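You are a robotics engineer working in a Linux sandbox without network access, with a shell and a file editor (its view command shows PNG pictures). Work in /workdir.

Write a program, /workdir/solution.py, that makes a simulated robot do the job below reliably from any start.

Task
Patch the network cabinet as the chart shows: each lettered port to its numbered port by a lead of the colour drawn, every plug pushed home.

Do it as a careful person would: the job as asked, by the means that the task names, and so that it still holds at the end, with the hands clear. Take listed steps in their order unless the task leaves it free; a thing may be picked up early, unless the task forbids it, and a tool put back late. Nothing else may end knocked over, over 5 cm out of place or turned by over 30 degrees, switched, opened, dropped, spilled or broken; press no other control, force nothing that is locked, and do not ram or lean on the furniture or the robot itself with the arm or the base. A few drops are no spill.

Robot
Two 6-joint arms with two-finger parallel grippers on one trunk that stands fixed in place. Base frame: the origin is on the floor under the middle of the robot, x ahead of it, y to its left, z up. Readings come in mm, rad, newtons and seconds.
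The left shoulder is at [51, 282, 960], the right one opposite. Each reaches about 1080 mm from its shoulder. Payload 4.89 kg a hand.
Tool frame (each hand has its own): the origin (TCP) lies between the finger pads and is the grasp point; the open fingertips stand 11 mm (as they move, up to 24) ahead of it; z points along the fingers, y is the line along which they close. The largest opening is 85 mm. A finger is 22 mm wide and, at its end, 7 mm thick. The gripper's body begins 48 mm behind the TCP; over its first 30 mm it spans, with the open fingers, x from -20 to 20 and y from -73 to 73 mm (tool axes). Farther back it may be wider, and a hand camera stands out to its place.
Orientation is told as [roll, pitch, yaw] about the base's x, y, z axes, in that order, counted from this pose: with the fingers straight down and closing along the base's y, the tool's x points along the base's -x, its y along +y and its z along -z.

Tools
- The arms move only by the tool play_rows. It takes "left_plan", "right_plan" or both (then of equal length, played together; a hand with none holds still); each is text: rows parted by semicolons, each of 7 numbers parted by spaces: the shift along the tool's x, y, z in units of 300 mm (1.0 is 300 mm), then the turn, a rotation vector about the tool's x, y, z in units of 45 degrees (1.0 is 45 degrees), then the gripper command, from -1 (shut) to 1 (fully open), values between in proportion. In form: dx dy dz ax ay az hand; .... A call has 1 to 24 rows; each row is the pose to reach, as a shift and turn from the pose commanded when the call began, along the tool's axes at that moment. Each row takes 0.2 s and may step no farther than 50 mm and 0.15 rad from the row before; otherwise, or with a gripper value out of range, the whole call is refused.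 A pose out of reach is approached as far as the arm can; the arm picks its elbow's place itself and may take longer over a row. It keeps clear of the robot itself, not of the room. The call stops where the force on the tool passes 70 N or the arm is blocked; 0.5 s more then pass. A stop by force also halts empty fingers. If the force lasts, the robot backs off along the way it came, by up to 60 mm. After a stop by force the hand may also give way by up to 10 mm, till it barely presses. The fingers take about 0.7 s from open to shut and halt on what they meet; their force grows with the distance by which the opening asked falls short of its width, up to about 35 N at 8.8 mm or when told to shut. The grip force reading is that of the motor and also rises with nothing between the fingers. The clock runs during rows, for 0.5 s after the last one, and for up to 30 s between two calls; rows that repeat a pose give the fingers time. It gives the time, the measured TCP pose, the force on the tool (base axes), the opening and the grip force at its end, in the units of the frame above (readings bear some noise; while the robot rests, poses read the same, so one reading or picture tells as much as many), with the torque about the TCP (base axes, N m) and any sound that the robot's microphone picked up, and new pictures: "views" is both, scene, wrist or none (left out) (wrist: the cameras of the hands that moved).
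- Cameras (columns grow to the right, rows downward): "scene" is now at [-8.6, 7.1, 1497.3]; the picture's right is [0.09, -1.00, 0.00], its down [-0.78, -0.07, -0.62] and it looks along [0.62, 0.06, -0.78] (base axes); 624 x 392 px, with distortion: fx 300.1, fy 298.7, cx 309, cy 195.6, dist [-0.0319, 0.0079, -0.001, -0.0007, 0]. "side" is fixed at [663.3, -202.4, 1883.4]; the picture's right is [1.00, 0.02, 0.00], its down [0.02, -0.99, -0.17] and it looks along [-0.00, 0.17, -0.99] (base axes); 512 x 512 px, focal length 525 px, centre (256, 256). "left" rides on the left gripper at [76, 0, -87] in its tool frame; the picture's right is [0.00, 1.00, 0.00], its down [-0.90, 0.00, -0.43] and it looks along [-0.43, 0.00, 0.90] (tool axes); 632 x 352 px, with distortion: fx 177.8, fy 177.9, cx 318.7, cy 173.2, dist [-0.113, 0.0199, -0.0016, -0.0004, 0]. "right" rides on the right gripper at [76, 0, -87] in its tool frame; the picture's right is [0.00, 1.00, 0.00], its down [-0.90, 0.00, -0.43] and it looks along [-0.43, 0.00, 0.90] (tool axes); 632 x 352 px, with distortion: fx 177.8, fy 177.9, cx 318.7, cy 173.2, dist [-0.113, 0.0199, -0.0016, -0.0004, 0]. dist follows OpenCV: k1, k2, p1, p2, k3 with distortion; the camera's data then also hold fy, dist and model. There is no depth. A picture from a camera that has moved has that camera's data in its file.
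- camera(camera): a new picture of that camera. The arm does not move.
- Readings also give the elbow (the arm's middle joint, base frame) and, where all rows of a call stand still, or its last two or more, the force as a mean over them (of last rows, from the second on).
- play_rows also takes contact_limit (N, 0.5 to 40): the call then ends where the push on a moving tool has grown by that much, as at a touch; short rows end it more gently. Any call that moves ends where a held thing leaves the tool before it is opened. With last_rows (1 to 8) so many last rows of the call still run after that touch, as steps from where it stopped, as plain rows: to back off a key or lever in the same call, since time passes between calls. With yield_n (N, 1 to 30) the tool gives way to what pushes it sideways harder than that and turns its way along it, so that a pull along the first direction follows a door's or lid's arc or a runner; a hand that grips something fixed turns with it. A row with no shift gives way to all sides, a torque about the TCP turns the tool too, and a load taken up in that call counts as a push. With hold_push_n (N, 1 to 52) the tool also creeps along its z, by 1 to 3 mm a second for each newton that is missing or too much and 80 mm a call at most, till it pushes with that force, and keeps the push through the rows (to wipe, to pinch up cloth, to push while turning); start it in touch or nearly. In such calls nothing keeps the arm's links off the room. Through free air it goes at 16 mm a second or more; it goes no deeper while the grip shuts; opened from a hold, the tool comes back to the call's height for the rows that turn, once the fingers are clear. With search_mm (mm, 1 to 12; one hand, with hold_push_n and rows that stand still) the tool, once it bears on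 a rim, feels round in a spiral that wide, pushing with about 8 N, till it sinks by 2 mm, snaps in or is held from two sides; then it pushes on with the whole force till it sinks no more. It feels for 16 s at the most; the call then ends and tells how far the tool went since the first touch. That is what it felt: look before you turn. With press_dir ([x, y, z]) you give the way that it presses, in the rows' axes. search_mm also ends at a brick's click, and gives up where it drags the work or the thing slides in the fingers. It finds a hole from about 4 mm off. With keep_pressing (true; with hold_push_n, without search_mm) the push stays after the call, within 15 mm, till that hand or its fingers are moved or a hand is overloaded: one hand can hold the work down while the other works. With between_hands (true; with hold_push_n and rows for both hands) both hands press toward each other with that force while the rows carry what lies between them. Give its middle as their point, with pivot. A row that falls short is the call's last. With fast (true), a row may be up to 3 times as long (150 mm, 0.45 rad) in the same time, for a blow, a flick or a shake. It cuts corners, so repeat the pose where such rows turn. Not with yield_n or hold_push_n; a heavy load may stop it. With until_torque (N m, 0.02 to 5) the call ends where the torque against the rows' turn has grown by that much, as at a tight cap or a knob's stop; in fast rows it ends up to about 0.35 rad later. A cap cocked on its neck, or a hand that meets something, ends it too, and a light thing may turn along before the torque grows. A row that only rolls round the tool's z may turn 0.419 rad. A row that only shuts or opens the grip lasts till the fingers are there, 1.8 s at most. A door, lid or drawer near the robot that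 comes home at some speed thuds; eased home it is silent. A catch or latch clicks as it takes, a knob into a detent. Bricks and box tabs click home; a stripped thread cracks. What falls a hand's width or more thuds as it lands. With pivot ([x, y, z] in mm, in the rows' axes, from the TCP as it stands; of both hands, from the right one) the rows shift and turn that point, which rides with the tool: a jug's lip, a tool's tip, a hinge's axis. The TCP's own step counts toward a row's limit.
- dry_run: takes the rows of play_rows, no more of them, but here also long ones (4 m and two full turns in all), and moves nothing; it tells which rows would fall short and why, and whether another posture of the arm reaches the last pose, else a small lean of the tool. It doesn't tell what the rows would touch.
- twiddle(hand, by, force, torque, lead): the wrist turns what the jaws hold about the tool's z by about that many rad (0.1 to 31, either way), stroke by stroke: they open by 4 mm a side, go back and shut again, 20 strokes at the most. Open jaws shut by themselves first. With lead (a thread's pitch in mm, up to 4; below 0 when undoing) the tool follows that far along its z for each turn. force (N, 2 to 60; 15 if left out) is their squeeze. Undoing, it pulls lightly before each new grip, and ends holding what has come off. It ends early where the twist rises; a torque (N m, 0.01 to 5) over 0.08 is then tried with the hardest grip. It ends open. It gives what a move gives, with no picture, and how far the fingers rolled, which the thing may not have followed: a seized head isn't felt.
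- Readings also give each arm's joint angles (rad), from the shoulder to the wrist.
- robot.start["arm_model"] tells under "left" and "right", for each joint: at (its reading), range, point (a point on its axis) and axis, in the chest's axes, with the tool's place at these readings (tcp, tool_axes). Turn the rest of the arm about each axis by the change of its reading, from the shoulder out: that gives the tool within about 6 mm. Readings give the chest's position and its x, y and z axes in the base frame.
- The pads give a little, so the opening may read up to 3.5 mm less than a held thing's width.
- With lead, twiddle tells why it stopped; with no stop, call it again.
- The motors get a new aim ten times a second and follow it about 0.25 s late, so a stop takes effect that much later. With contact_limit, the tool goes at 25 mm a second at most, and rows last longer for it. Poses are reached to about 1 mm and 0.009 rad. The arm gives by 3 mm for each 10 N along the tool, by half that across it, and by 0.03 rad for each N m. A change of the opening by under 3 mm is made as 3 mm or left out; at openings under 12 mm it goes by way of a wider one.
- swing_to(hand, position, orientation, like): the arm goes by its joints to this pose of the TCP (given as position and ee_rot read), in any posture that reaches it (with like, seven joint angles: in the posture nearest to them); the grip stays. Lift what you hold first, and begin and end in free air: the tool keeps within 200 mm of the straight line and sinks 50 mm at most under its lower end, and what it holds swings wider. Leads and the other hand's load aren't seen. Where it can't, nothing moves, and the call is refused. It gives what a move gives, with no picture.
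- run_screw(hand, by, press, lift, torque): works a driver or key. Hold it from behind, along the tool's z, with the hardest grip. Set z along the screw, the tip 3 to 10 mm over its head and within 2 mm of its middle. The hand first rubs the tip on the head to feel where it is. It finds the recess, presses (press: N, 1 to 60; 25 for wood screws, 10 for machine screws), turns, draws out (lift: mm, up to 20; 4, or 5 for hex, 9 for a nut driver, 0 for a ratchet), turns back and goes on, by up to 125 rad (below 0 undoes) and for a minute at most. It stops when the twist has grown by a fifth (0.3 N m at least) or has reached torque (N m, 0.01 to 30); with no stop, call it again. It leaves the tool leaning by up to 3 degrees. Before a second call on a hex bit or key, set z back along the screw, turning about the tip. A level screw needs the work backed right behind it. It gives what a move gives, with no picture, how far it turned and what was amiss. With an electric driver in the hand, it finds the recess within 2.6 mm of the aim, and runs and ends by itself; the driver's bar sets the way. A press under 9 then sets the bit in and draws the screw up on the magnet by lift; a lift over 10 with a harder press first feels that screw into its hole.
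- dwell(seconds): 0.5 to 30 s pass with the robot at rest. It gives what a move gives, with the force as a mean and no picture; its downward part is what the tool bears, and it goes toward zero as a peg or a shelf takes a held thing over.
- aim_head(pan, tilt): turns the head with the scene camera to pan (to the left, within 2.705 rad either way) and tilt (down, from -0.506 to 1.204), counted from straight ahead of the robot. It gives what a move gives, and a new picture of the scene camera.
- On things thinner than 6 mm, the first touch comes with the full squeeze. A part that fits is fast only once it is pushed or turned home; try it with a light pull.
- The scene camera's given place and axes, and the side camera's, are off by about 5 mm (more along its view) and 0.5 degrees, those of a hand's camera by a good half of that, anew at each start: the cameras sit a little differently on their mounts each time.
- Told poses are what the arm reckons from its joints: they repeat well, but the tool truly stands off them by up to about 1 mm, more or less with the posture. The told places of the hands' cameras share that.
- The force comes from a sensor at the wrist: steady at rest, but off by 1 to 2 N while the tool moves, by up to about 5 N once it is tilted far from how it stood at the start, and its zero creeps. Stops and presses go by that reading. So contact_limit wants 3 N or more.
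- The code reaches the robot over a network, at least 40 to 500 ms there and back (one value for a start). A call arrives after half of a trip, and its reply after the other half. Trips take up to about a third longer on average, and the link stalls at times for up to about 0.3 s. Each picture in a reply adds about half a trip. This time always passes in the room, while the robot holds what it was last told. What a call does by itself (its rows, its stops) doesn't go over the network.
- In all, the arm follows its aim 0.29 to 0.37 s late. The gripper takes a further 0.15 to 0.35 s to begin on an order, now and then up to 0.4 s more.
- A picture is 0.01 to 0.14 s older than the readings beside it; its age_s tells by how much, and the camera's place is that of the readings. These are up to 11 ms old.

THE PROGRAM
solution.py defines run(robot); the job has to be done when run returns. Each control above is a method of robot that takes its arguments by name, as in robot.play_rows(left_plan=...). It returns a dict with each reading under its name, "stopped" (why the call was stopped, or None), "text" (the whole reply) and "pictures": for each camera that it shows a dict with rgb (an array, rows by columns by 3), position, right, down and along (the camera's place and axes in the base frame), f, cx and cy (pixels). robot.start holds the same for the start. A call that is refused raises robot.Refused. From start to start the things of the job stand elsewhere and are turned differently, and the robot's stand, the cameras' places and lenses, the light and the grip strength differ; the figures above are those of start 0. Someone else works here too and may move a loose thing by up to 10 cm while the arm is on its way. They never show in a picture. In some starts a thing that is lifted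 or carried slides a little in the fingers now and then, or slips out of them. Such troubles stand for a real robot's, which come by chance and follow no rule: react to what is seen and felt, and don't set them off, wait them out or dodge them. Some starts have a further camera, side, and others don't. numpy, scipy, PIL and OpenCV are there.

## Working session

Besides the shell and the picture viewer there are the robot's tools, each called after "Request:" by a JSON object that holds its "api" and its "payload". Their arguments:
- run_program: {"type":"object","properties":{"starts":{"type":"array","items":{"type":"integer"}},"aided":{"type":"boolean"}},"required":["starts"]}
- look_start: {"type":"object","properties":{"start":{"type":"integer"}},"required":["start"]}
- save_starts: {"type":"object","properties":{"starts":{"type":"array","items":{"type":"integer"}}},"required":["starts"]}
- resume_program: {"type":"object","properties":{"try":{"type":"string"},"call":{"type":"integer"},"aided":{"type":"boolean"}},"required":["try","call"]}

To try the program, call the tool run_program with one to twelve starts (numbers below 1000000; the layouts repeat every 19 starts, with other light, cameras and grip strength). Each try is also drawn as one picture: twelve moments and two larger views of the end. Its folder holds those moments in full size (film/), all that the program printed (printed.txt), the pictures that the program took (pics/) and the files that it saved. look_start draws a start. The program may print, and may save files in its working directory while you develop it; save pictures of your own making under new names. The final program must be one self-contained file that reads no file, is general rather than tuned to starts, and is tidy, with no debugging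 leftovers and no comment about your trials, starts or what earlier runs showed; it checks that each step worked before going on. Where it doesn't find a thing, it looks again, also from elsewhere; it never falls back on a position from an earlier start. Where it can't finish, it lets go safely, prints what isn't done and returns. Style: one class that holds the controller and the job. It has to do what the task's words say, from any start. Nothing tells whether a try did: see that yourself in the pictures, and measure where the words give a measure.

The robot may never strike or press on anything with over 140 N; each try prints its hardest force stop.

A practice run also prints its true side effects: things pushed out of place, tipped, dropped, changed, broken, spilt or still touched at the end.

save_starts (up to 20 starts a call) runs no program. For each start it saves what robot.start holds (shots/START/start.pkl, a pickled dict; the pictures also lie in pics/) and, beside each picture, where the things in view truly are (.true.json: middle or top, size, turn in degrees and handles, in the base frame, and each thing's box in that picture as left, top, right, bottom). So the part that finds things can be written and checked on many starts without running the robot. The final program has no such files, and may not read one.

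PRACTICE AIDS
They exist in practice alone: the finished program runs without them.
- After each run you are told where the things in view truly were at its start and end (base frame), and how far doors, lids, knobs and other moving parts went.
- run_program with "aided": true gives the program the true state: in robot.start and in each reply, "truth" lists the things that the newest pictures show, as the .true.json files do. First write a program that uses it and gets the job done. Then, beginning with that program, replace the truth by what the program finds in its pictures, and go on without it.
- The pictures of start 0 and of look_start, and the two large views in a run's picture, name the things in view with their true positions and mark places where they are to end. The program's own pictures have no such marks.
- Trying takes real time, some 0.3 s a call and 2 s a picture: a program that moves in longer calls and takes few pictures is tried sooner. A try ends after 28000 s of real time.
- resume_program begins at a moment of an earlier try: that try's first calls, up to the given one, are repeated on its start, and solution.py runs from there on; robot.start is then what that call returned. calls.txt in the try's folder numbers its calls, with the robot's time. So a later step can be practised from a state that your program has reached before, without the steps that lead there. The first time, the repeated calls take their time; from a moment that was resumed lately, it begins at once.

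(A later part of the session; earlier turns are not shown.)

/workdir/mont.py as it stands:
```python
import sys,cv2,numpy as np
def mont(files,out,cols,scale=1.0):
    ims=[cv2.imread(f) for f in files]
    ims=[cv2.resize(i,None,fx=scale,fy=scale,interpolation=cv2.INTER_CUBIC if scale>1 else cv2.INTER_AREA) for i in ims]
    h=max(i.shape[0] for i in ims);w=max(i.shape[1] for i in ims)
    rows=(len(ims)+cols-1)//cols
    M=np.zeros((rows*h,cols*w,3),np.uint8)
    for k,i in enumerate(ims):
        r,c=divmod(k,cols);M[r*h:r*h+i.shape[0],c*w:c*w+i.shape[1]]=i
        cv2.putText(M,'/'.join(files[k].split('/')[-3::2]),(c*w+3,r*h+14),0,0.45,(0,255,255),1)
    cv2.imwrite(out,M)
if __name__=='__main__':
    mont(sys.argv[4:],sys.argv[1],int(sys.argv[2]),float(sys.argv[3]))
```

View /workdir/v/c.png

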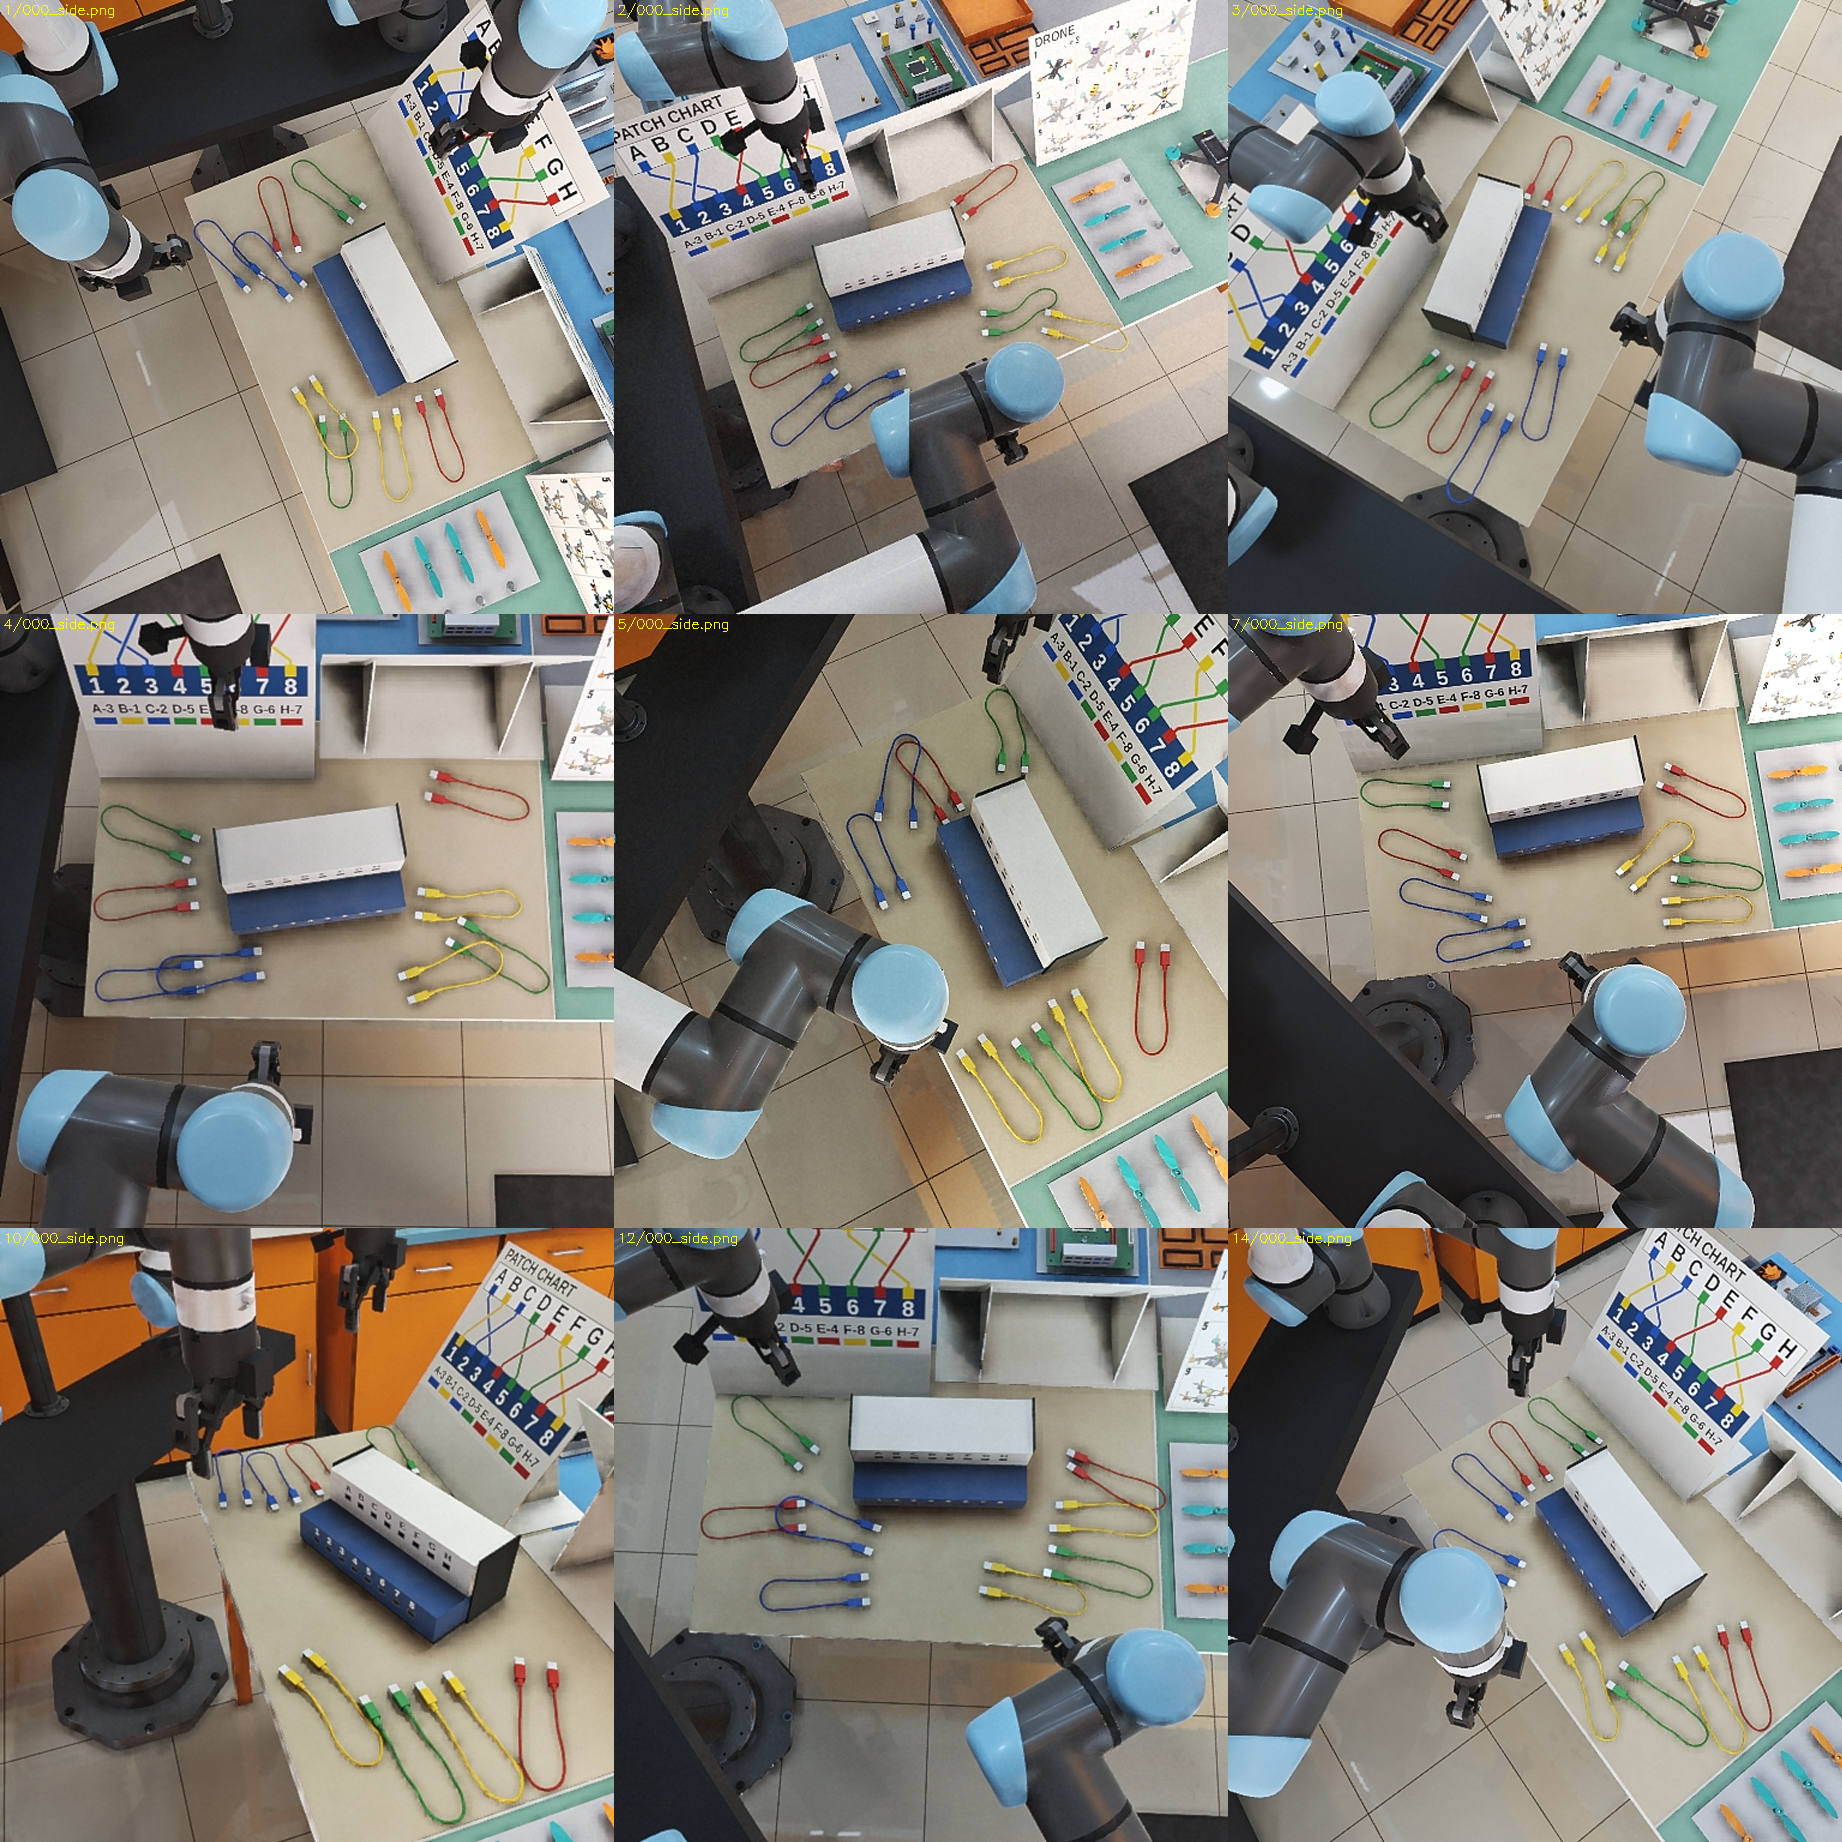

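```bash
cd /workdir; cat > lib0.py <<'E'
import numpy as np, cv2, pickle, json
from scipy.spatial.transform import Rotation as Rot
R0=np.diag([-1.,1,-1])
def rot_of(rpy): return Rot.from_euler('xyz',rpy).as_matrix()@R0
def rpy_of(R): return Rot.from_matrix(R@R0).as_euler('xyz')
def tool(yaw,tilt=0.):
    """yaw: heading of -x tool; tilt>0: fingers lean toward heading"""
    return Rot.from_euler('z',yaw).as_matrix()@Rot.from_euler('y',-tilt).as_matrix()@R0
class Cam:
    def __init__(s,p):
        s.p=np.array(p['position'],float); R=np.array([p['right'],p['down'],p['along']],float)
        u,_,v=np.linalg.svd(R); s.R=u@v
        s.K=np.array([[p['f'],0,p['cx']],[0,p.get('fy',p['f']),p['cy']],[0,0,1.]]); s.d=np.array(p.get('dist',[0]*5),float)
        s.rgb=p.get('rgb')
    def proj(s,X):
        X=np.asarray(X,float); q=(X-s.p)@s.R.T; x=q[...,0]/q[...,2]; y=q[...,1]/q[...,2]
        k1,k2,p1,p2,k3=s.d; r2=x*x+y*y; g=1+r2*(k1+r2*(k2+r2*k3))
        xd=x*g+2*p1*x*y+p2*(r2+2*x*x); yd=y*g+p1*(r2+2*y*y)+2*p2*x*y
        return np.stack([xd*s.K[0,0]+s.K[0,2],yd*s.K[1,1]+s.K[1,2]],-1)
    def ray(s,uv):
        uv=np.asarray(uv,float).reshape(-1,1,2)
        n=cv2.undistortPointsIter(uv,s.K,s.d,None,None,(3,100,1e-9)).reshape(-1,2)
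        return np.c_[n,np.ones(len(n))]@s.R
    def onz(s,uv,z):
        r=s.ray(uv); return s.p+r*((z-s.p[2])/r[:,2])[:,None]
def load(f):
    p=json.load(open(f.replace('.png','.json'))); p['rgb']=cv2.imread(f)[...,::-1].copy(); return Cam(p)
class Ctl:
    def __init__(s,robot):
        s.r=robot; s.last=robot.start; s.grip={'left':1.,'right':1.}
    def pose(s,h): return np.array(s.last[h+'_position'],float),rot_of(s.last[h+'_ee_rot'])
    def rows(s,h,poses,**k):
        p0,Q=s.pose(h)
        t=';'.join(' '.join('%.5f'%v for v in [*(Q.T@(p-p0)/300),*(Rot.from_matrix(Q.T@R).as_rotvec()/(np.pi/4)),g]) for p,R,g in poses)
        s.last=s.r.play_rows(**{h+'_plan':t},**k); s.grip[h]=poses[-1][2]
        return s.last
    def move(s,h,p=None,R=None,g=None,step=45,hold=0,**k):
        for _ in range(4):
            p0,Q=s.pose(h); P=p0 if p is None else np.array(p,float); RR=Q if R is None else R; G=s.grip[h] if g is None else g
            rv=Rot.from_matrix(Q.T@RR).as_rotvec()
            n=max(1,int(np.ceil(max(np.linalg.norm(P-p0)/step,np.linalg.norm(rv)/0.14))))
            ps=[(p0+(P-p0)*i/n,Q@Rot.from_rotvec(rv*i/n).as_matrix(),G) for i in range(1,n+1)]
            ps+= [ps[-1]]*hold
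            if len(ps)<=24: return s.rows(h,ps,**k)
            r=s.rows(h,ps[:24],**{a:b for a,b in k.items() if a!='views'})
            if r['stopped']: return r
    def width(s,w): return w/85*2-1
E
python3 -c "
from lib0 import *
c=load('shots/0/pics/000_side.png')
print(c.onz(np.array([[498,563],[835,571]])/2.5,742))
for z in (780,790): print(c.onz(np.array([[492,548],[842,558],[492,475],[842,482]])/2.5,z))
for z in (840,850): print(c.onz(np.array([[482,450],[860,460],[485,340],[858,347]])/2.5,z))
"
cat > ex.py <<'E'
def run(robot):
    c=Ctl(robot); h='right'
    print(robot.start.get('truth'))
    import time
    r=c.move(h,[660,-120,1000],tool(np.pi/2),views='both'); print(r['text'])
    r=c.move(h,[660,-60,900],tool(np.pi/2,0.4),views='wrist'); print(r['text'])
    r=c.move(h,[660,-10,830],tool(np.pi/2,0.6),g=-1,views='wrist'); print(r['text'])
    r=c.move(h,[600,-10,830],tool(np.pi/2,0.6),g=1,views='wrist'); print(r['text'])
    r=c.move(h,[720,-10,830],tool(np.pi/2,0.6),g=1,views='wrist'); print(r['text'])
    r=c.move(h,[660,0,800],tool(np.pi/2,0.),g=-0.5,views='wrist'); print(r['text'])
    r=c.move(h,[660,-60,900],tool(np.pi/2,0.),g=1)
    r=c.move(h,[528,-100,850],tool(-0.14,0.),g=1,views='wrist'); print(r['text'])
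    r=c.move(h,[528,-100,780],tool(-0.14,0.),g=-0.3,views='wrist'); print(r['text'])
    r=c.move(h,[590,-90,780],tool(-0.14,0.),g=1,views='wrist'); print(r['text'])
    r=c.move(h,[560,-90,850],tool(np.pi/2,0.),g=1); print(r['text'])
    r=c.move(h,[530,-90,780],tool(np.pi/2,0.3),g=1,views='wrist'); print(r['text'])
    r=c.move(h,[560,-90,950],tool(np.pi/2,0.),g=1); print(r['text'])
E
cat lib0.py ex.py > solution.py
```

```text
[[531.8734588   56.84904771 742.        ]
 [831.87707691  55.25427838 742.        ]]
[[530.58517216  61.36381674 780.        ]
 [832.35845923  58.25139649 780.        ]
 [528.12591861 126.56032079 780.        ]
 [832.80266297 126.03357614 780.        ]]
[[531.78795291  58.97335257 790.        ]
 [830.82629992  55.88913986 790.        ]
 [529.35098732 123.57898745 790.        ]
 [831.26647788 123.05701663 790.        ]]
[[526.40973389 129.90097663 840.        ]
 [838.55683884 127.24898018 840.        ]
 [525.1896095  225.7366894  840.        ]
 [837.74974603 225.4851124  840.        ]]
[[527.72169734 126.71618675 850.        ]
 [836.87716816 124.08960717 850.        ]
 [526.51326668 221.63340505 850.        ]
 [836.07781057 221.38423917 850.        ]]
```

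Request:
{"api": "run_program", "payload": {"starts": [0], "aided": true}}

```text
start 0: the program ran to its end; ended at 28 s after 13 calls; force stops 0; side effects: none; picture: runs/002_start0/film.png
truly, at the start (base frame, mm): blue patch lead middle [450.0, 0.0, 746.0]; blue plug middle [546.0, -24.0, 748.0], turned -97.0 degrees; blue plug middle [552.0, 20.0, 748.0], turned -97.0 degrees; yellow patch lead middle [1001.0, -170.0, 745.0]; yellow plug middle [901.0, -179.0, 748.0], turned 83.0 degrees; yellow plug middle [906.0, -135.0, 748.0], turned 83.0 degrees; blue patch lead middle [433.0, -63.0, 745.0]; blue plug middle [528.0, -100.0, 748.0], turned -98.0 degrees; blue plug middle [534.0, -56.0, 748.0], turned -98.0 degrees; green patch lead middle [942.0, -58.0, 745.0]; green plug middle [842.0, -78.0, 748.0], turned 89.0 degrees; green plug middle [843.0, -34.0, 748.0], turned 89.0 degrees; red patch lead middle [366.0, 14.0, 745.0]; red plug middle [463.0, -11.0, 748.0], turned -92.0 degrees; red plug middle [465.0, 33.0, 748.0], turned -92.0 degrees; yellow patch lead middle [844.0, -40.0, 746.0]
truly, at the end (base frame, mm): blue patch lead middle [450.0, 0.0, 746.0]; blue plug middle [546.0, -24.0, 748.0], turned -97.0 degrees; blue plug middle [552.0, 20.0, 748.0], turned -97.0 degrees; yellow patch lead middle [1001.0, -170.0, 745.0]; yellow plug middle [901.0, -179.0, 748.0], turned 83.0 degrees; yellow plug middle [906.0, -135.0, 748.0], turned 83.0 degrees; blue patch lead middle [433.0, -63.0, 745.0]; blue plug middle [528.0, -100.0, 748.0], turned -98.0 degrees; blue plug middle [534.0, -56.0, 748.0], turned -98.0 degrees; green patch lead middle [942.0, -58.0, 745.0]; green plug middle [842.0, -78.0, 748.0], turned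 89.0 degrees; green plug middle [843.0, -34.0, 748.0], turned 89.0 degrees; red patch lead middle [366.0, 14.0, 745.0]; red plug middle [463.0, -11.0, 748.0], turned -92.0 degrees; red plug middle [465.0, 33.0, 748.0], turned -92.0 degrees; yellow patch lead middle [844.0, -40.0, 746.0]
he tool's z of: [2.443, -3.491]
chest position: [0.1, -0.0, 960.1]
chest axes: [[1.0, 0.0, 0.0], [0.0, 1.0, 0.0], [0.0, 0.0, 1.0]]
head pan, tilt: [0.091, 0.899]
t: 24.9
left_position: [545.1, 255.7, 1084.2]
left_ee_rot: [0.0, 0.0, 0.0]
left_force: [0.4, 0.0, 0.1]
left_moment: [-0.01, 0.05, 0.01]
left_gripper_width: 85.2
left_gripper_force: 0.0
left_joint angles: [0.061, 0.016, 0.0, 1.705, 1.721, 1.571, 0.063]
left_elbow: [65.8, 413.0, 1385.0]
right_position: [559.0, -90.6, 849.7]
right_ee_rot: [-0.002, -0.002, 1.576]
right_force: [-1.0, 0.7, 1.0]
right_moment: [-0.09, -0.15, -0.01]
right_gripper_width: 85.2
right_gripper_force: 0.1
right_joint angles: [0.356, 0.443, 0.0, 1.827, 2.272, 1.569, -1.218]
right_elbow: [228.1, -350.1, 1344.0]
right joints allow a turn about the tool's z of: [4.189, -1.745]
chest position: [0.1, -0.0, 960.1]
chest axes: [[1.0, 0.0, 0.0], [0.0, 1.0, 0.0], [0.0, 0.0, 1.0]]
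head pan, tilt: [0.091, 0.899]
t: 26.2
left_position: [545.0, 255.6, 1084.2]
left_ee_rot: [0.0, 0.0, 0.0]
left_force: [0.0, 0.2, 0.5]
left_moment: [-0.04, 0.0, 0.01]
left_gripper_width: 85.2
left_gripper_force: 0.1
left_joint angles: [0.061, 0.016, 0.0, 1.705, 1.721, 1.571, 0.063]
left_elbow: [65.8, 413.0, 1385.0]
right_position: [530.7, -90.3, 780.6]
right_ee_rot: [-0.005, -0.3, 1.567]
right_force: [0.2, -0.5, 0.1]
right_moment: [0.09, 0.03, 0.01]
right_gripper_width: 85.2
right_gripper_force: 0.0
right_joint angles: [0.251, 0.504, 0.0, 2.061, 2.646, 1.283, -1.306]
right_elbow: [257.1, -362.1, 1332.1]
right joints allow a turn about the tool's z of: [4.363, -1.745]
chest position: [0.1, -0.1, 960.1]
chest axes: [[1.0, 0.0, 0.0], [0.0, 1.0, 0.0001], [0.0, -0.0001, 1.0]]
head pan, tilt: [0.091, 0.899]
t: 27.9
left_position: [545.0, 255.7, 1084.2]
left_ee_rot: [0.0, 0.0, 0.0]
left_force: [0.6, 0.0, 0.4]
left_moment: [0.02, 0.08, 0.0]
left_gripper_width: 85.2
left_gripper_force: 0.1
left_joint angles: [0.063, 0.016, 0.0, 1.705, 1.721, 1.571, 0.063]
left_elbow: [65.8, 413.0, 1385.0]
right_position: [560.4, -89.2, 949.7]
right_ee_rot: [0.007, -0.002, 1.571]
right_force: [-1.3, -0.8, 0.8]
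right_moment: [0.11, -0.19, -0.01]
right_gripper_width: 85.2
right_gripper_force: 0.0
right_joint angles: [0.356, 0.319, 0.0, 1.703, 2.018, 1.567, -1.213]
right_elbow: [181.9, -366.8, 1364.2]
right joints allow a turn about the tool's z of: [4.189, -1.745]
chest position: [0.1, -0.0, 960.1]
chest axes: [[1.0, 0.0, 0.0], [0.0, 1.0, 0.0], [0.0, 0.0, 1.0]]
head pan, tilt: [0.091, 0.899]
```

```bash
cd /workdir; ls runs/002_start0 runs/002_start0/pics; cat runs/002_start0/calls.txt | cut -c1-200; python3 mont.py v/a.png 2 1.5 runs/002_start0/pics/*right.png
```

```text
runs/002_start0:
calls.txt
film
film.png
pics
printed.txt
solution.py

runs/002_start0/pics:
000_left.json
000_left.png
000_right.json
000_right.png
000_scene.json
000_scene.png
000_side.json
000_side.png
001_right.json
001_right.png
001_scene.json
001_scene.png
002_right.json
002_right.png
003_right.json
003_right.png
004_right.json
004_right.png
006_right.json
006_right.png
007_right.json
007_right.png
010_right.json
010_right.png
011_right.json
011_right.png
013_right.json
013_right.png
016_right.json
016_right.png
1 3.2 s play_rows
2 4.8 s play_rows
3 6.7 s play_rows
4 8.7 s play_rows
5 10.1 s play_rows
6 11.9 s play_rows
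7 14.0 s play_rows
8 17.4 s play_rows
9 19.3 s play_rows
10 21.2 s play_rows
11 24.9 s play_rows
12 26.2 s play_rows
13 27.9 s play_rows
```

View /workdir/v/a.png

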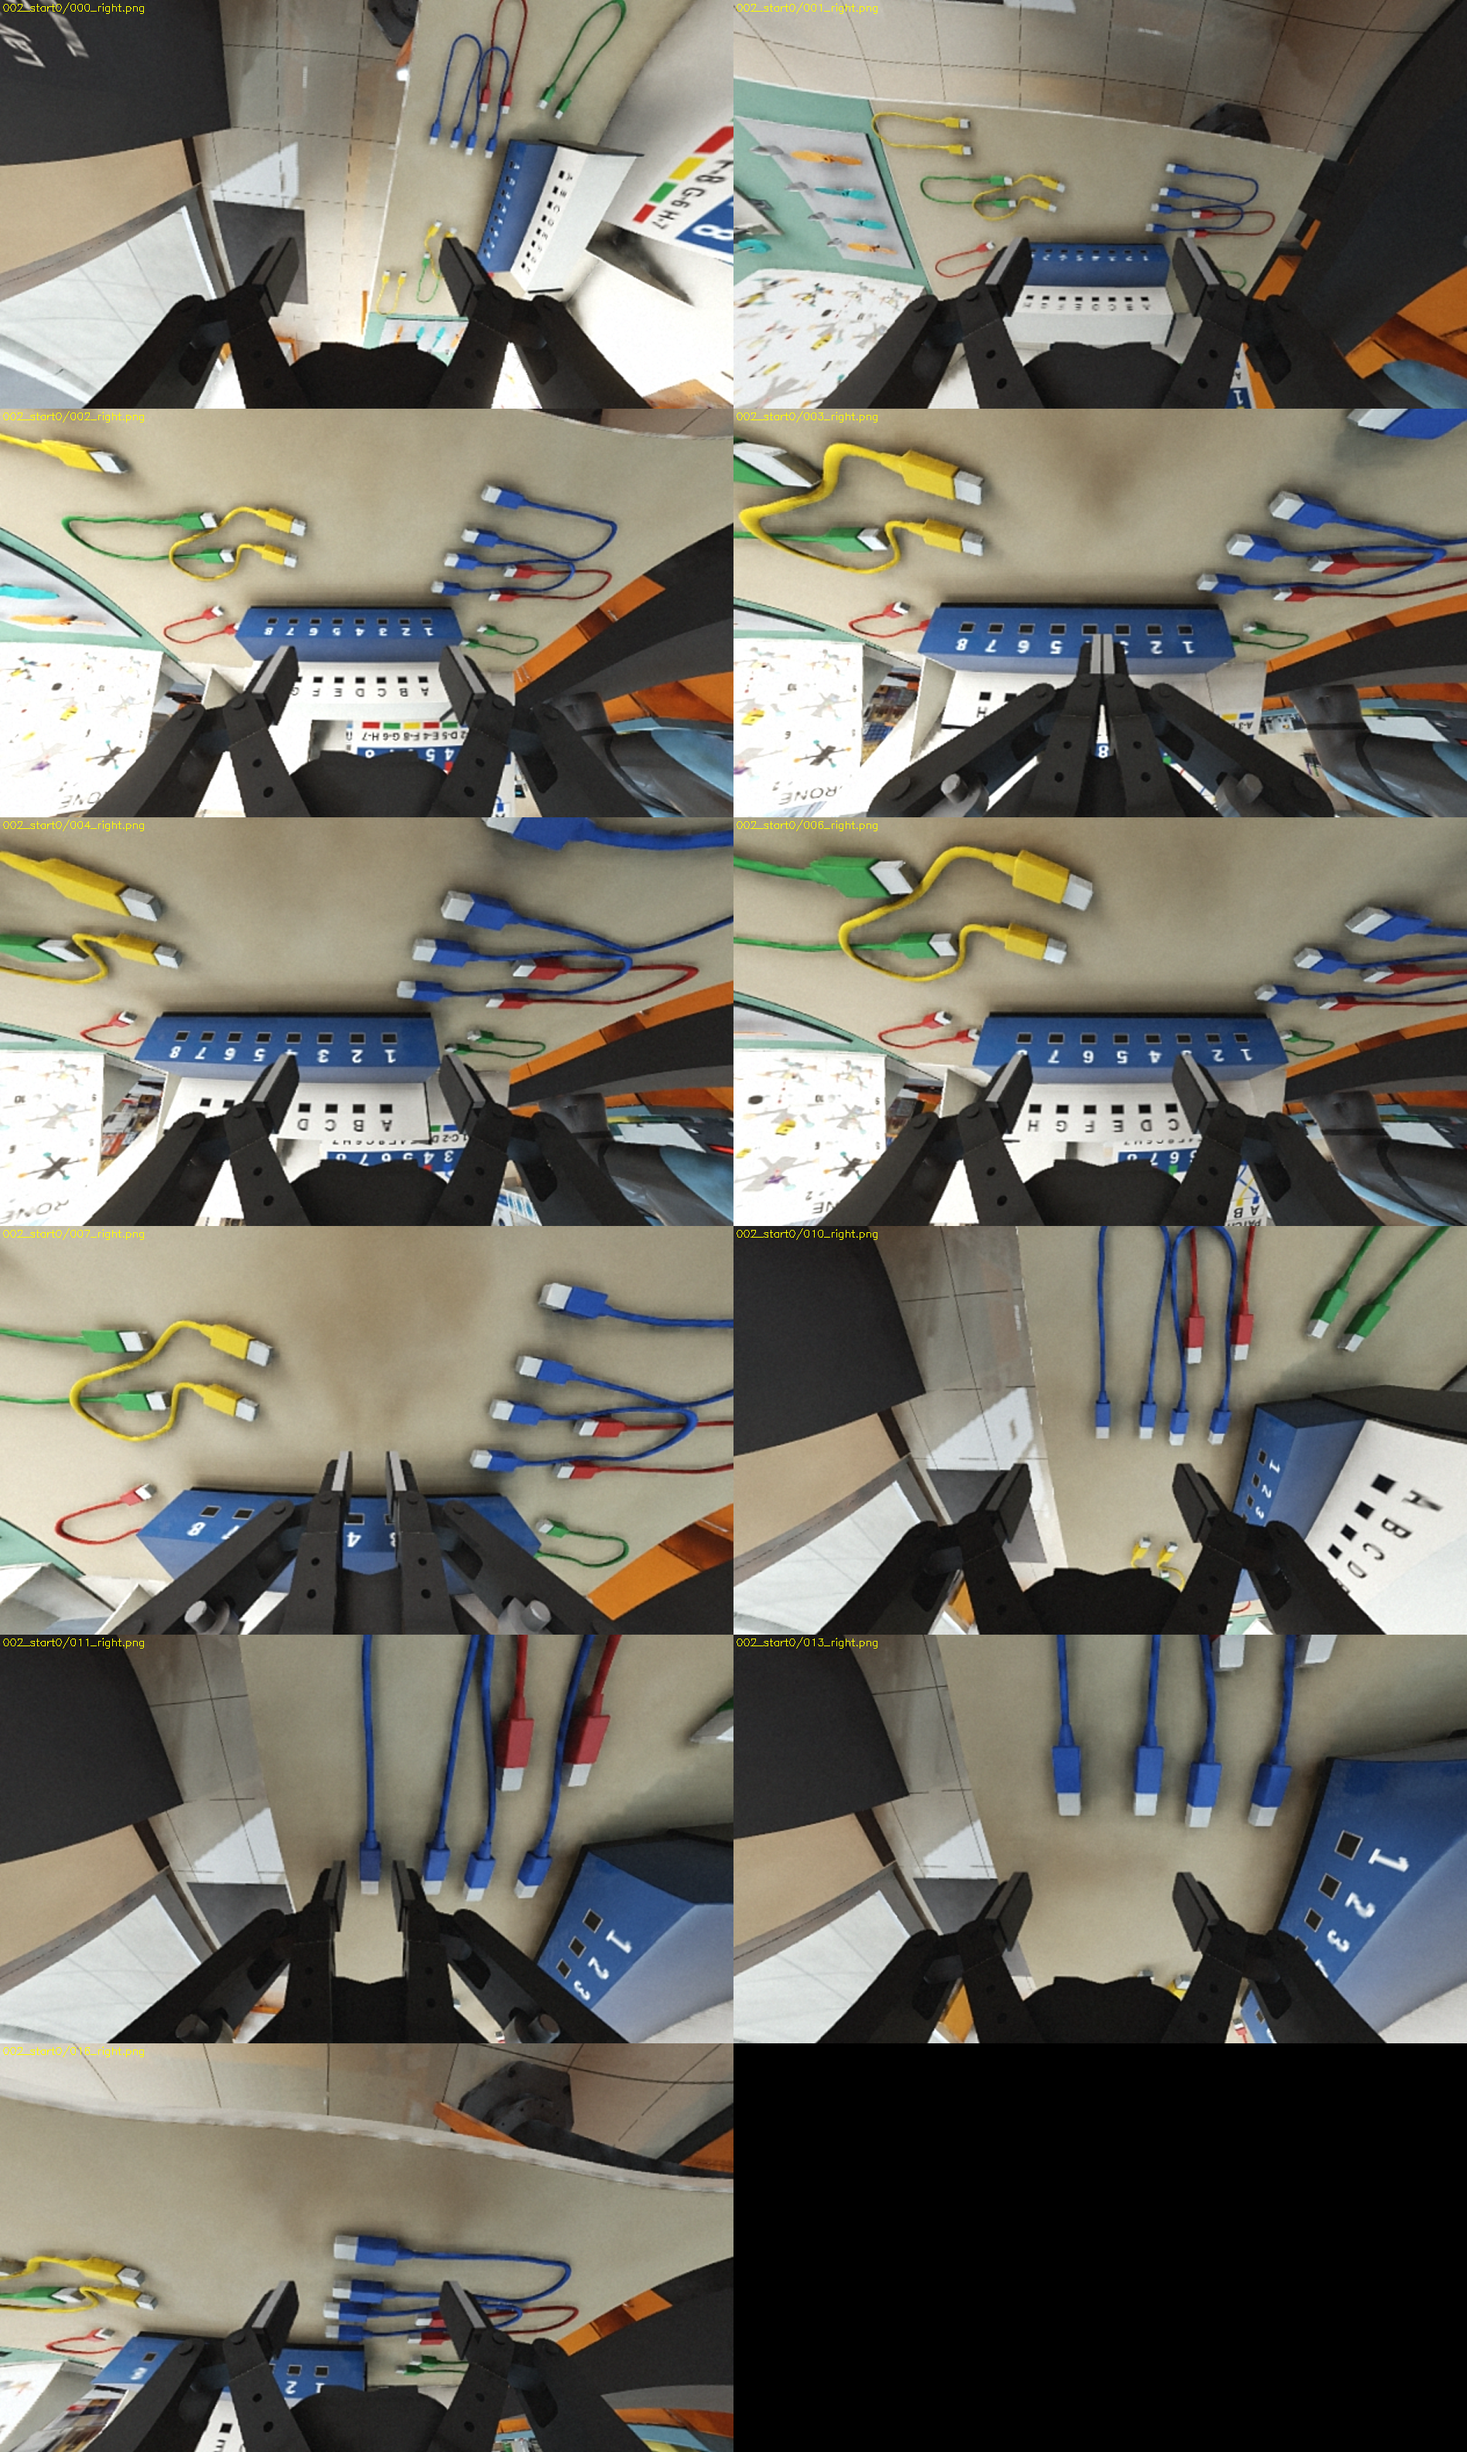

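```bash
cd /workdir; cat > crop.py <<'E'
import sys,cv2,numpy as np
# crop.py out scale  file x0 y0 x1 y1 ...
out=sys.argv[1]; s=float(sys.argv[2]); a=sys.argv[3:]; ims=[]
for i in range(0,len(a),5):
    x0,y0,x1,y1=map(int,a[i+1:i+5]); im=cv2.imread(a[i])[y0:y1,x0:x1]
    ims.append(cv2.resize(im,None,fx=s,fy=s,interpolation=cv2.INTER_CUBIC))
w=max(i.shape[1] for i in ims)
cv2.imwrite(out,np.vstack([np.pad(i,((0,4),(0,w-i.shape[1]),(0,0))) for i in ims]))
E
P=runs/002_start0/pics; python3 crop.py v/a.png 4 $P/006_right.png 200 150 500 290 $P/013_right.png 280 60 580 260
cat > tri.py <<'E'
from lib0 import *
P='runs/002_start0/pics/'
for n in ['002','003','004','006','013']:
    c=load(P+n+'_right.png'); g=c.rgb.max(2).astype(np.float32)
    up=cv2.resize(g,None,fx=4,fy=4,interpolation=cv2.INTER_CUBIC)
    k,l,st,ce=cv2.connectedComponentsWithStats((up<70).astype(np.uint8))
    print(n,[tuple(np.round((ce[i]+.5)/4-.5,1).tolist())+(int(st[i,4]/16),) for i in range(1,k) if 15<st[i,4]/16<500 and st[i,4]>0.5*st[i,2]*st[i,3]])
E
python3 tri.py
```

```text
002 [(497.4, 4.4, 458), (416.8, 104.8, 28), (470.3, 130.3, 19), (234.0, 182.4, 19), (252.4, 182.6, 20), (271.3, 182.8, 19), (290.5, 182.9, 22), (309.5, 183.0, 23), (329.1, 183.0, 23), (348.0, 183.0, 23), (366.9, 182.9, 20), (407.0, 199.6, 22), (364.0, 233.0, 26), (273.4, 233.1, 23), (346.1, 233.3, 26), (291.5, 233.4, 24), (309.7, 233.5, 25), (328.0, 233.5, 25), (272.3, 282.7, 47), (625.8, 282.4, 45), (447.2, 329.2, 50)]
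003 [(38.1, 108.7, 38), (613.4, 113.4, 30), (592.2, 118.5, 38), (556.5, 118.1, 17), (585.6, 131.6, 111), (490.3, 153.0, 176), (462.8, 151.8, 22), (512.2, 152.0, 26), (200.8, 188.0, 53), (225.8, 188.6, 54), (251.9, 189.1, 58), (279.0, 189.8, 69), (306.6, 189.9, 74), (334.7, 189.9, 74), (361.9, 190.1, 71), (388.8, 190.0, 64), (155.9, 247.1, 18), (216.3, 247.2, 46), (126.1, 260.7, 20), (456.0, 272.9, 37)]
004 [(520.7, 114.6, 75), (484.1, 115.0, 24), (474.3, 123.2, 206), (524.7, 128.2, 163), (548.1, 128.6, 18), (480.0, 149.9, 27), (156.3, 187.9, 47), (178.2, 188.3, 49), (201.7, 188.9, 57), (226.7, 189.2, 63), (252.7, 189.6, 69), (335.0, 189.9, 75), (279.7, 189.8, 72), (307.5, 189.9, 74), (386.3, 196.5, 21), (130.9, 229.9, 86), (176.7, 245.1, 39), (261.9, 249.8, 55), (285.2, 250.3, 56), (308.6, 250.5, 59), (332.3, 250.5, 65), (370.1, 278.6, 15)]
006 [(240.9, 30.8, 20), (156.4, 50.8, 105), (191.3, 108.0, 54), (603.8, 119.1, 47), (579.8, 126.7, 318), (547.6, 125.3, 26), (542.3, 131.1, 18), (610.4, 159.6, 51), (573.0, 159.4, 25), (250.2, 189.7, 66), (277.6, 190.0, 71), (305.4, 190.2, 73), (412.9, 189.9, 62), (437.2, 189.6, 60), (333.4, 190.3, 69), (360.8, 190.3, 66), (387.6, 190.2, 64), (164.1, 233.8, 169), (376.9, 250.1, 61), (259.5, 250.4, 55), (353.8, 250.7, 62), (282.9, 250.9, 57), (330.4, 251.1, 62), (306.6, 251.2, 58)]
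013 [(486.8, 6.6, 93), (417.4, 33.3, 27), (353.8, 57.9, 15), (529.1, 180.6, 258), (513.1, 216.3, 171), (499.1, 245.1, 119)]
```

View /workdir/v/a.png

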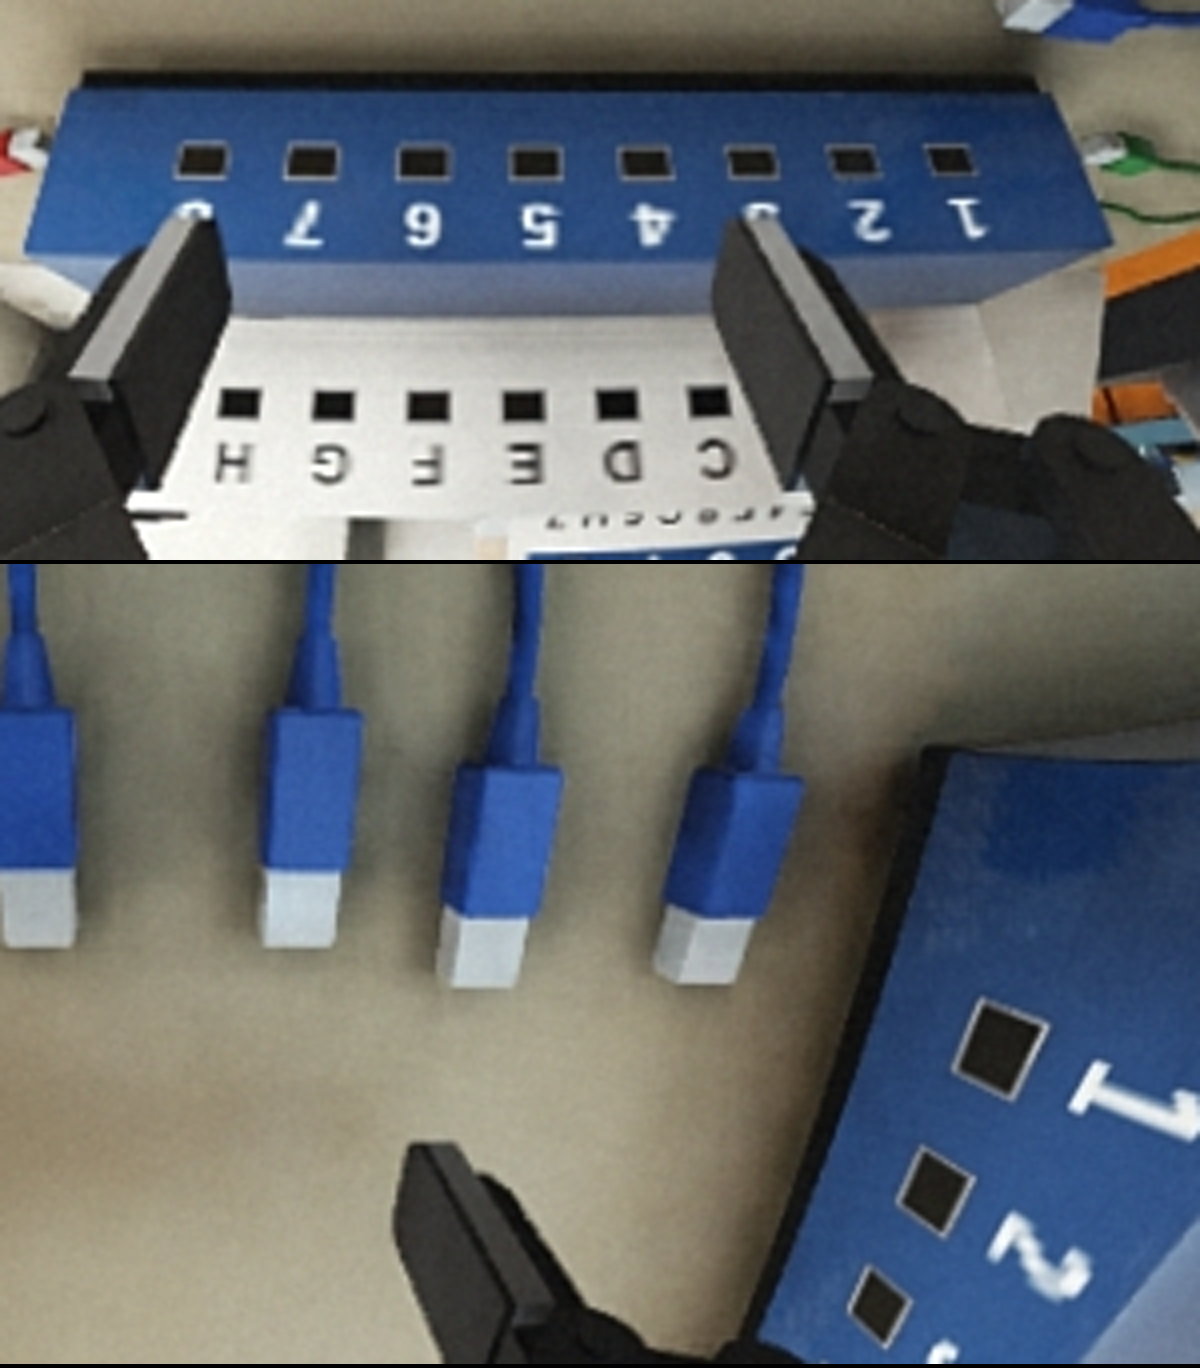

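```bash
cd /workdir; cat > tri.py <<'E'
from lib0 import *
P='runs/002_start0/pics/'
C={n:load(P+n+'_right.png') for n in ['002','003','004','006','013','007','011','010']}
def tri(obs):
    A=np.zeros((3,3));b=np.zeros(3)
    for n,uv in obs:
        r=C[n].ray(uv)[0]; r/=np.linalg.norm(r); M=np.eye(3)-np.outer(r,r); A+=M; b+=M@C[n].p
    X=np.linalg.solve(A,b); return X,[np.round(C[n].proj(X)-uv,1).tolist() for n,uv in obs]
low={'002':[(366.9,182.9),(348,183),(329.1,183),(309.5,183),(290.5,182.9),(271.3,182.8),(252.4,182.6),(234,182.4)],
'003':[(388.8,190),(361.9,190.1),(334.7,189.9),(306.6,189.9),(279,189.8),(251.9,189.1),(225.8,188.6),(200.8,188)],
'004':[(335,189.9),(307.5,189.9),(279.7,189.8),(252.7,189.6),(226.7,189.2),(201.7,188.9),(178.2,188.3),(156.3,187.9)],
'006':[(437.2,189.6),(412.9,189.9),(387.6,190.2),(360.8,190.3),(333.4,190.3),(305.4,190.2),(277.6,190),(250.2,189.7)],
'013':[(529.1,180.6),(513.1,216.3),(499.1,245.1)]}
for i in range(8):
    X,e=tri([(n,v[i]) for n,v in low.items() if i<len(v)]); print(i+1,X.round(1),e)
up={'002':{0:(364,233),1:(346.1,233.3),2:(328,233.5),3:(309.7,233.5),4:(291.5,233.4),5:(273.4,233.1)},
'004':{0:(332.3,250.5),1:(308.6,250.5),2:(285.2,250.3),3:(261.9,249.8),7:(176.7,245.1)},
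'006':{2:(376.9,250.1),3:(353.8,250.7),4:(330.4,251.1),5:(306.6,251.2),6:(282.9,250.9),7:(259.5,250.4)}}
for i in range(8):
    o=[(n,v[i]) for n,v in up.items() if i in v]
    if len(o)>1: X,e=tri(o); print('ABCDEFGH'[i],X.round(1),e)
# rectified views
def rect(c,o,u,v,w,h,s=5):
    a,b=np.meshgrid(np.arange(w*s)/s,np.arange(h*s)/s)
    uv=c.proj(np.array(o)+a[...,None]*np.array(u)+b[...,None]*np.array(v)).astype(np.float32)
    return cv2.remap(c.rgb[...,::-1],uv[...,0],uv[...,1],cv2.INTER_CUBIC)
import sys
a=rect(C['003'],[510,57,810],[1,0,0],[0,0,-1],340,80)
b=rect(C['006'],[510,122,870],[1,0,0],[0,0,-1],340,90)
c=rect(C['013'],[480,-80,754],[1,0,0],[0,-1,0],85,40,20)
cv2.imwrite('v/a.png',np.vstack([a,b,c]))
E
python3 tri.py
```

```text
1 [582.7  53.7 777.7] [[0.2, -0.2], [-0.5, -0.2], [-0.6, -0.1], [0.5, -0.0], [1.3, -0.3]]
2 [612.7  53.7 777.6] [[0.2, -0.2], [-0.4, -0.2], [-0.8, -0.1], [0.6, 0.0], [1.3, -0.2]]
3 [642.5  53.  777.8] [[0.1, -0.2], [-0.5, -0.1], [-0.4, -0.1], [0.6, -0.0], [1.2, -0.0]]
4 [672.8  54.4 777.1] [[0.2, 0.1], [-0.4, -0.2], [-0.0, -0.0], [0.0, 0.1]]
5 [702.7  53.8 777.3] [[0.0, 0.1], [-0.3, -0.3], [0.1, 0.1], [0.1, 0.2]]
6 [733.   53.3 777.3] [[0.0, -0.0], [-0.4, -0.1], [0.2, -0.0], [0.1, 0.1]]
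7 [763.   52.7 777.4] [[0.1, -0.0], [-0.4, -0.1], [0.3, 0.1], [0.1, 0.1]]
8 [793.3  52.5 777.3] [[0.0, 0.0], [-0.3, -0.0], [0.2, -0.0], [0.1, 0.1]]
A [583.2 119.7 832.5] [[0.3, 0.1], [-0.3, -0.2]]
B [613.4 119.4 832.5] [[0.2, 0.1], [-0.2, -0.2]]
C [643.4 119.5 832.5] [[0.2, 0.2], [-0.2, -0.2], [0.1, -0.0]]
D [673.7 119.  832.5] [[0.1, 0.2], [-0.2, -0.3], [0.1, 0.1]]
E [703.8 118.  832.5] [[-0.0, 0.0], [0.0, -0.0]]
F [733.9 117.5 832.5] [[-0.0, 0.0], [0.0, -0.0]]
H [794.2 117.6 832.7] [[0.0, -0.1], [-0.0, 0.2]]
```

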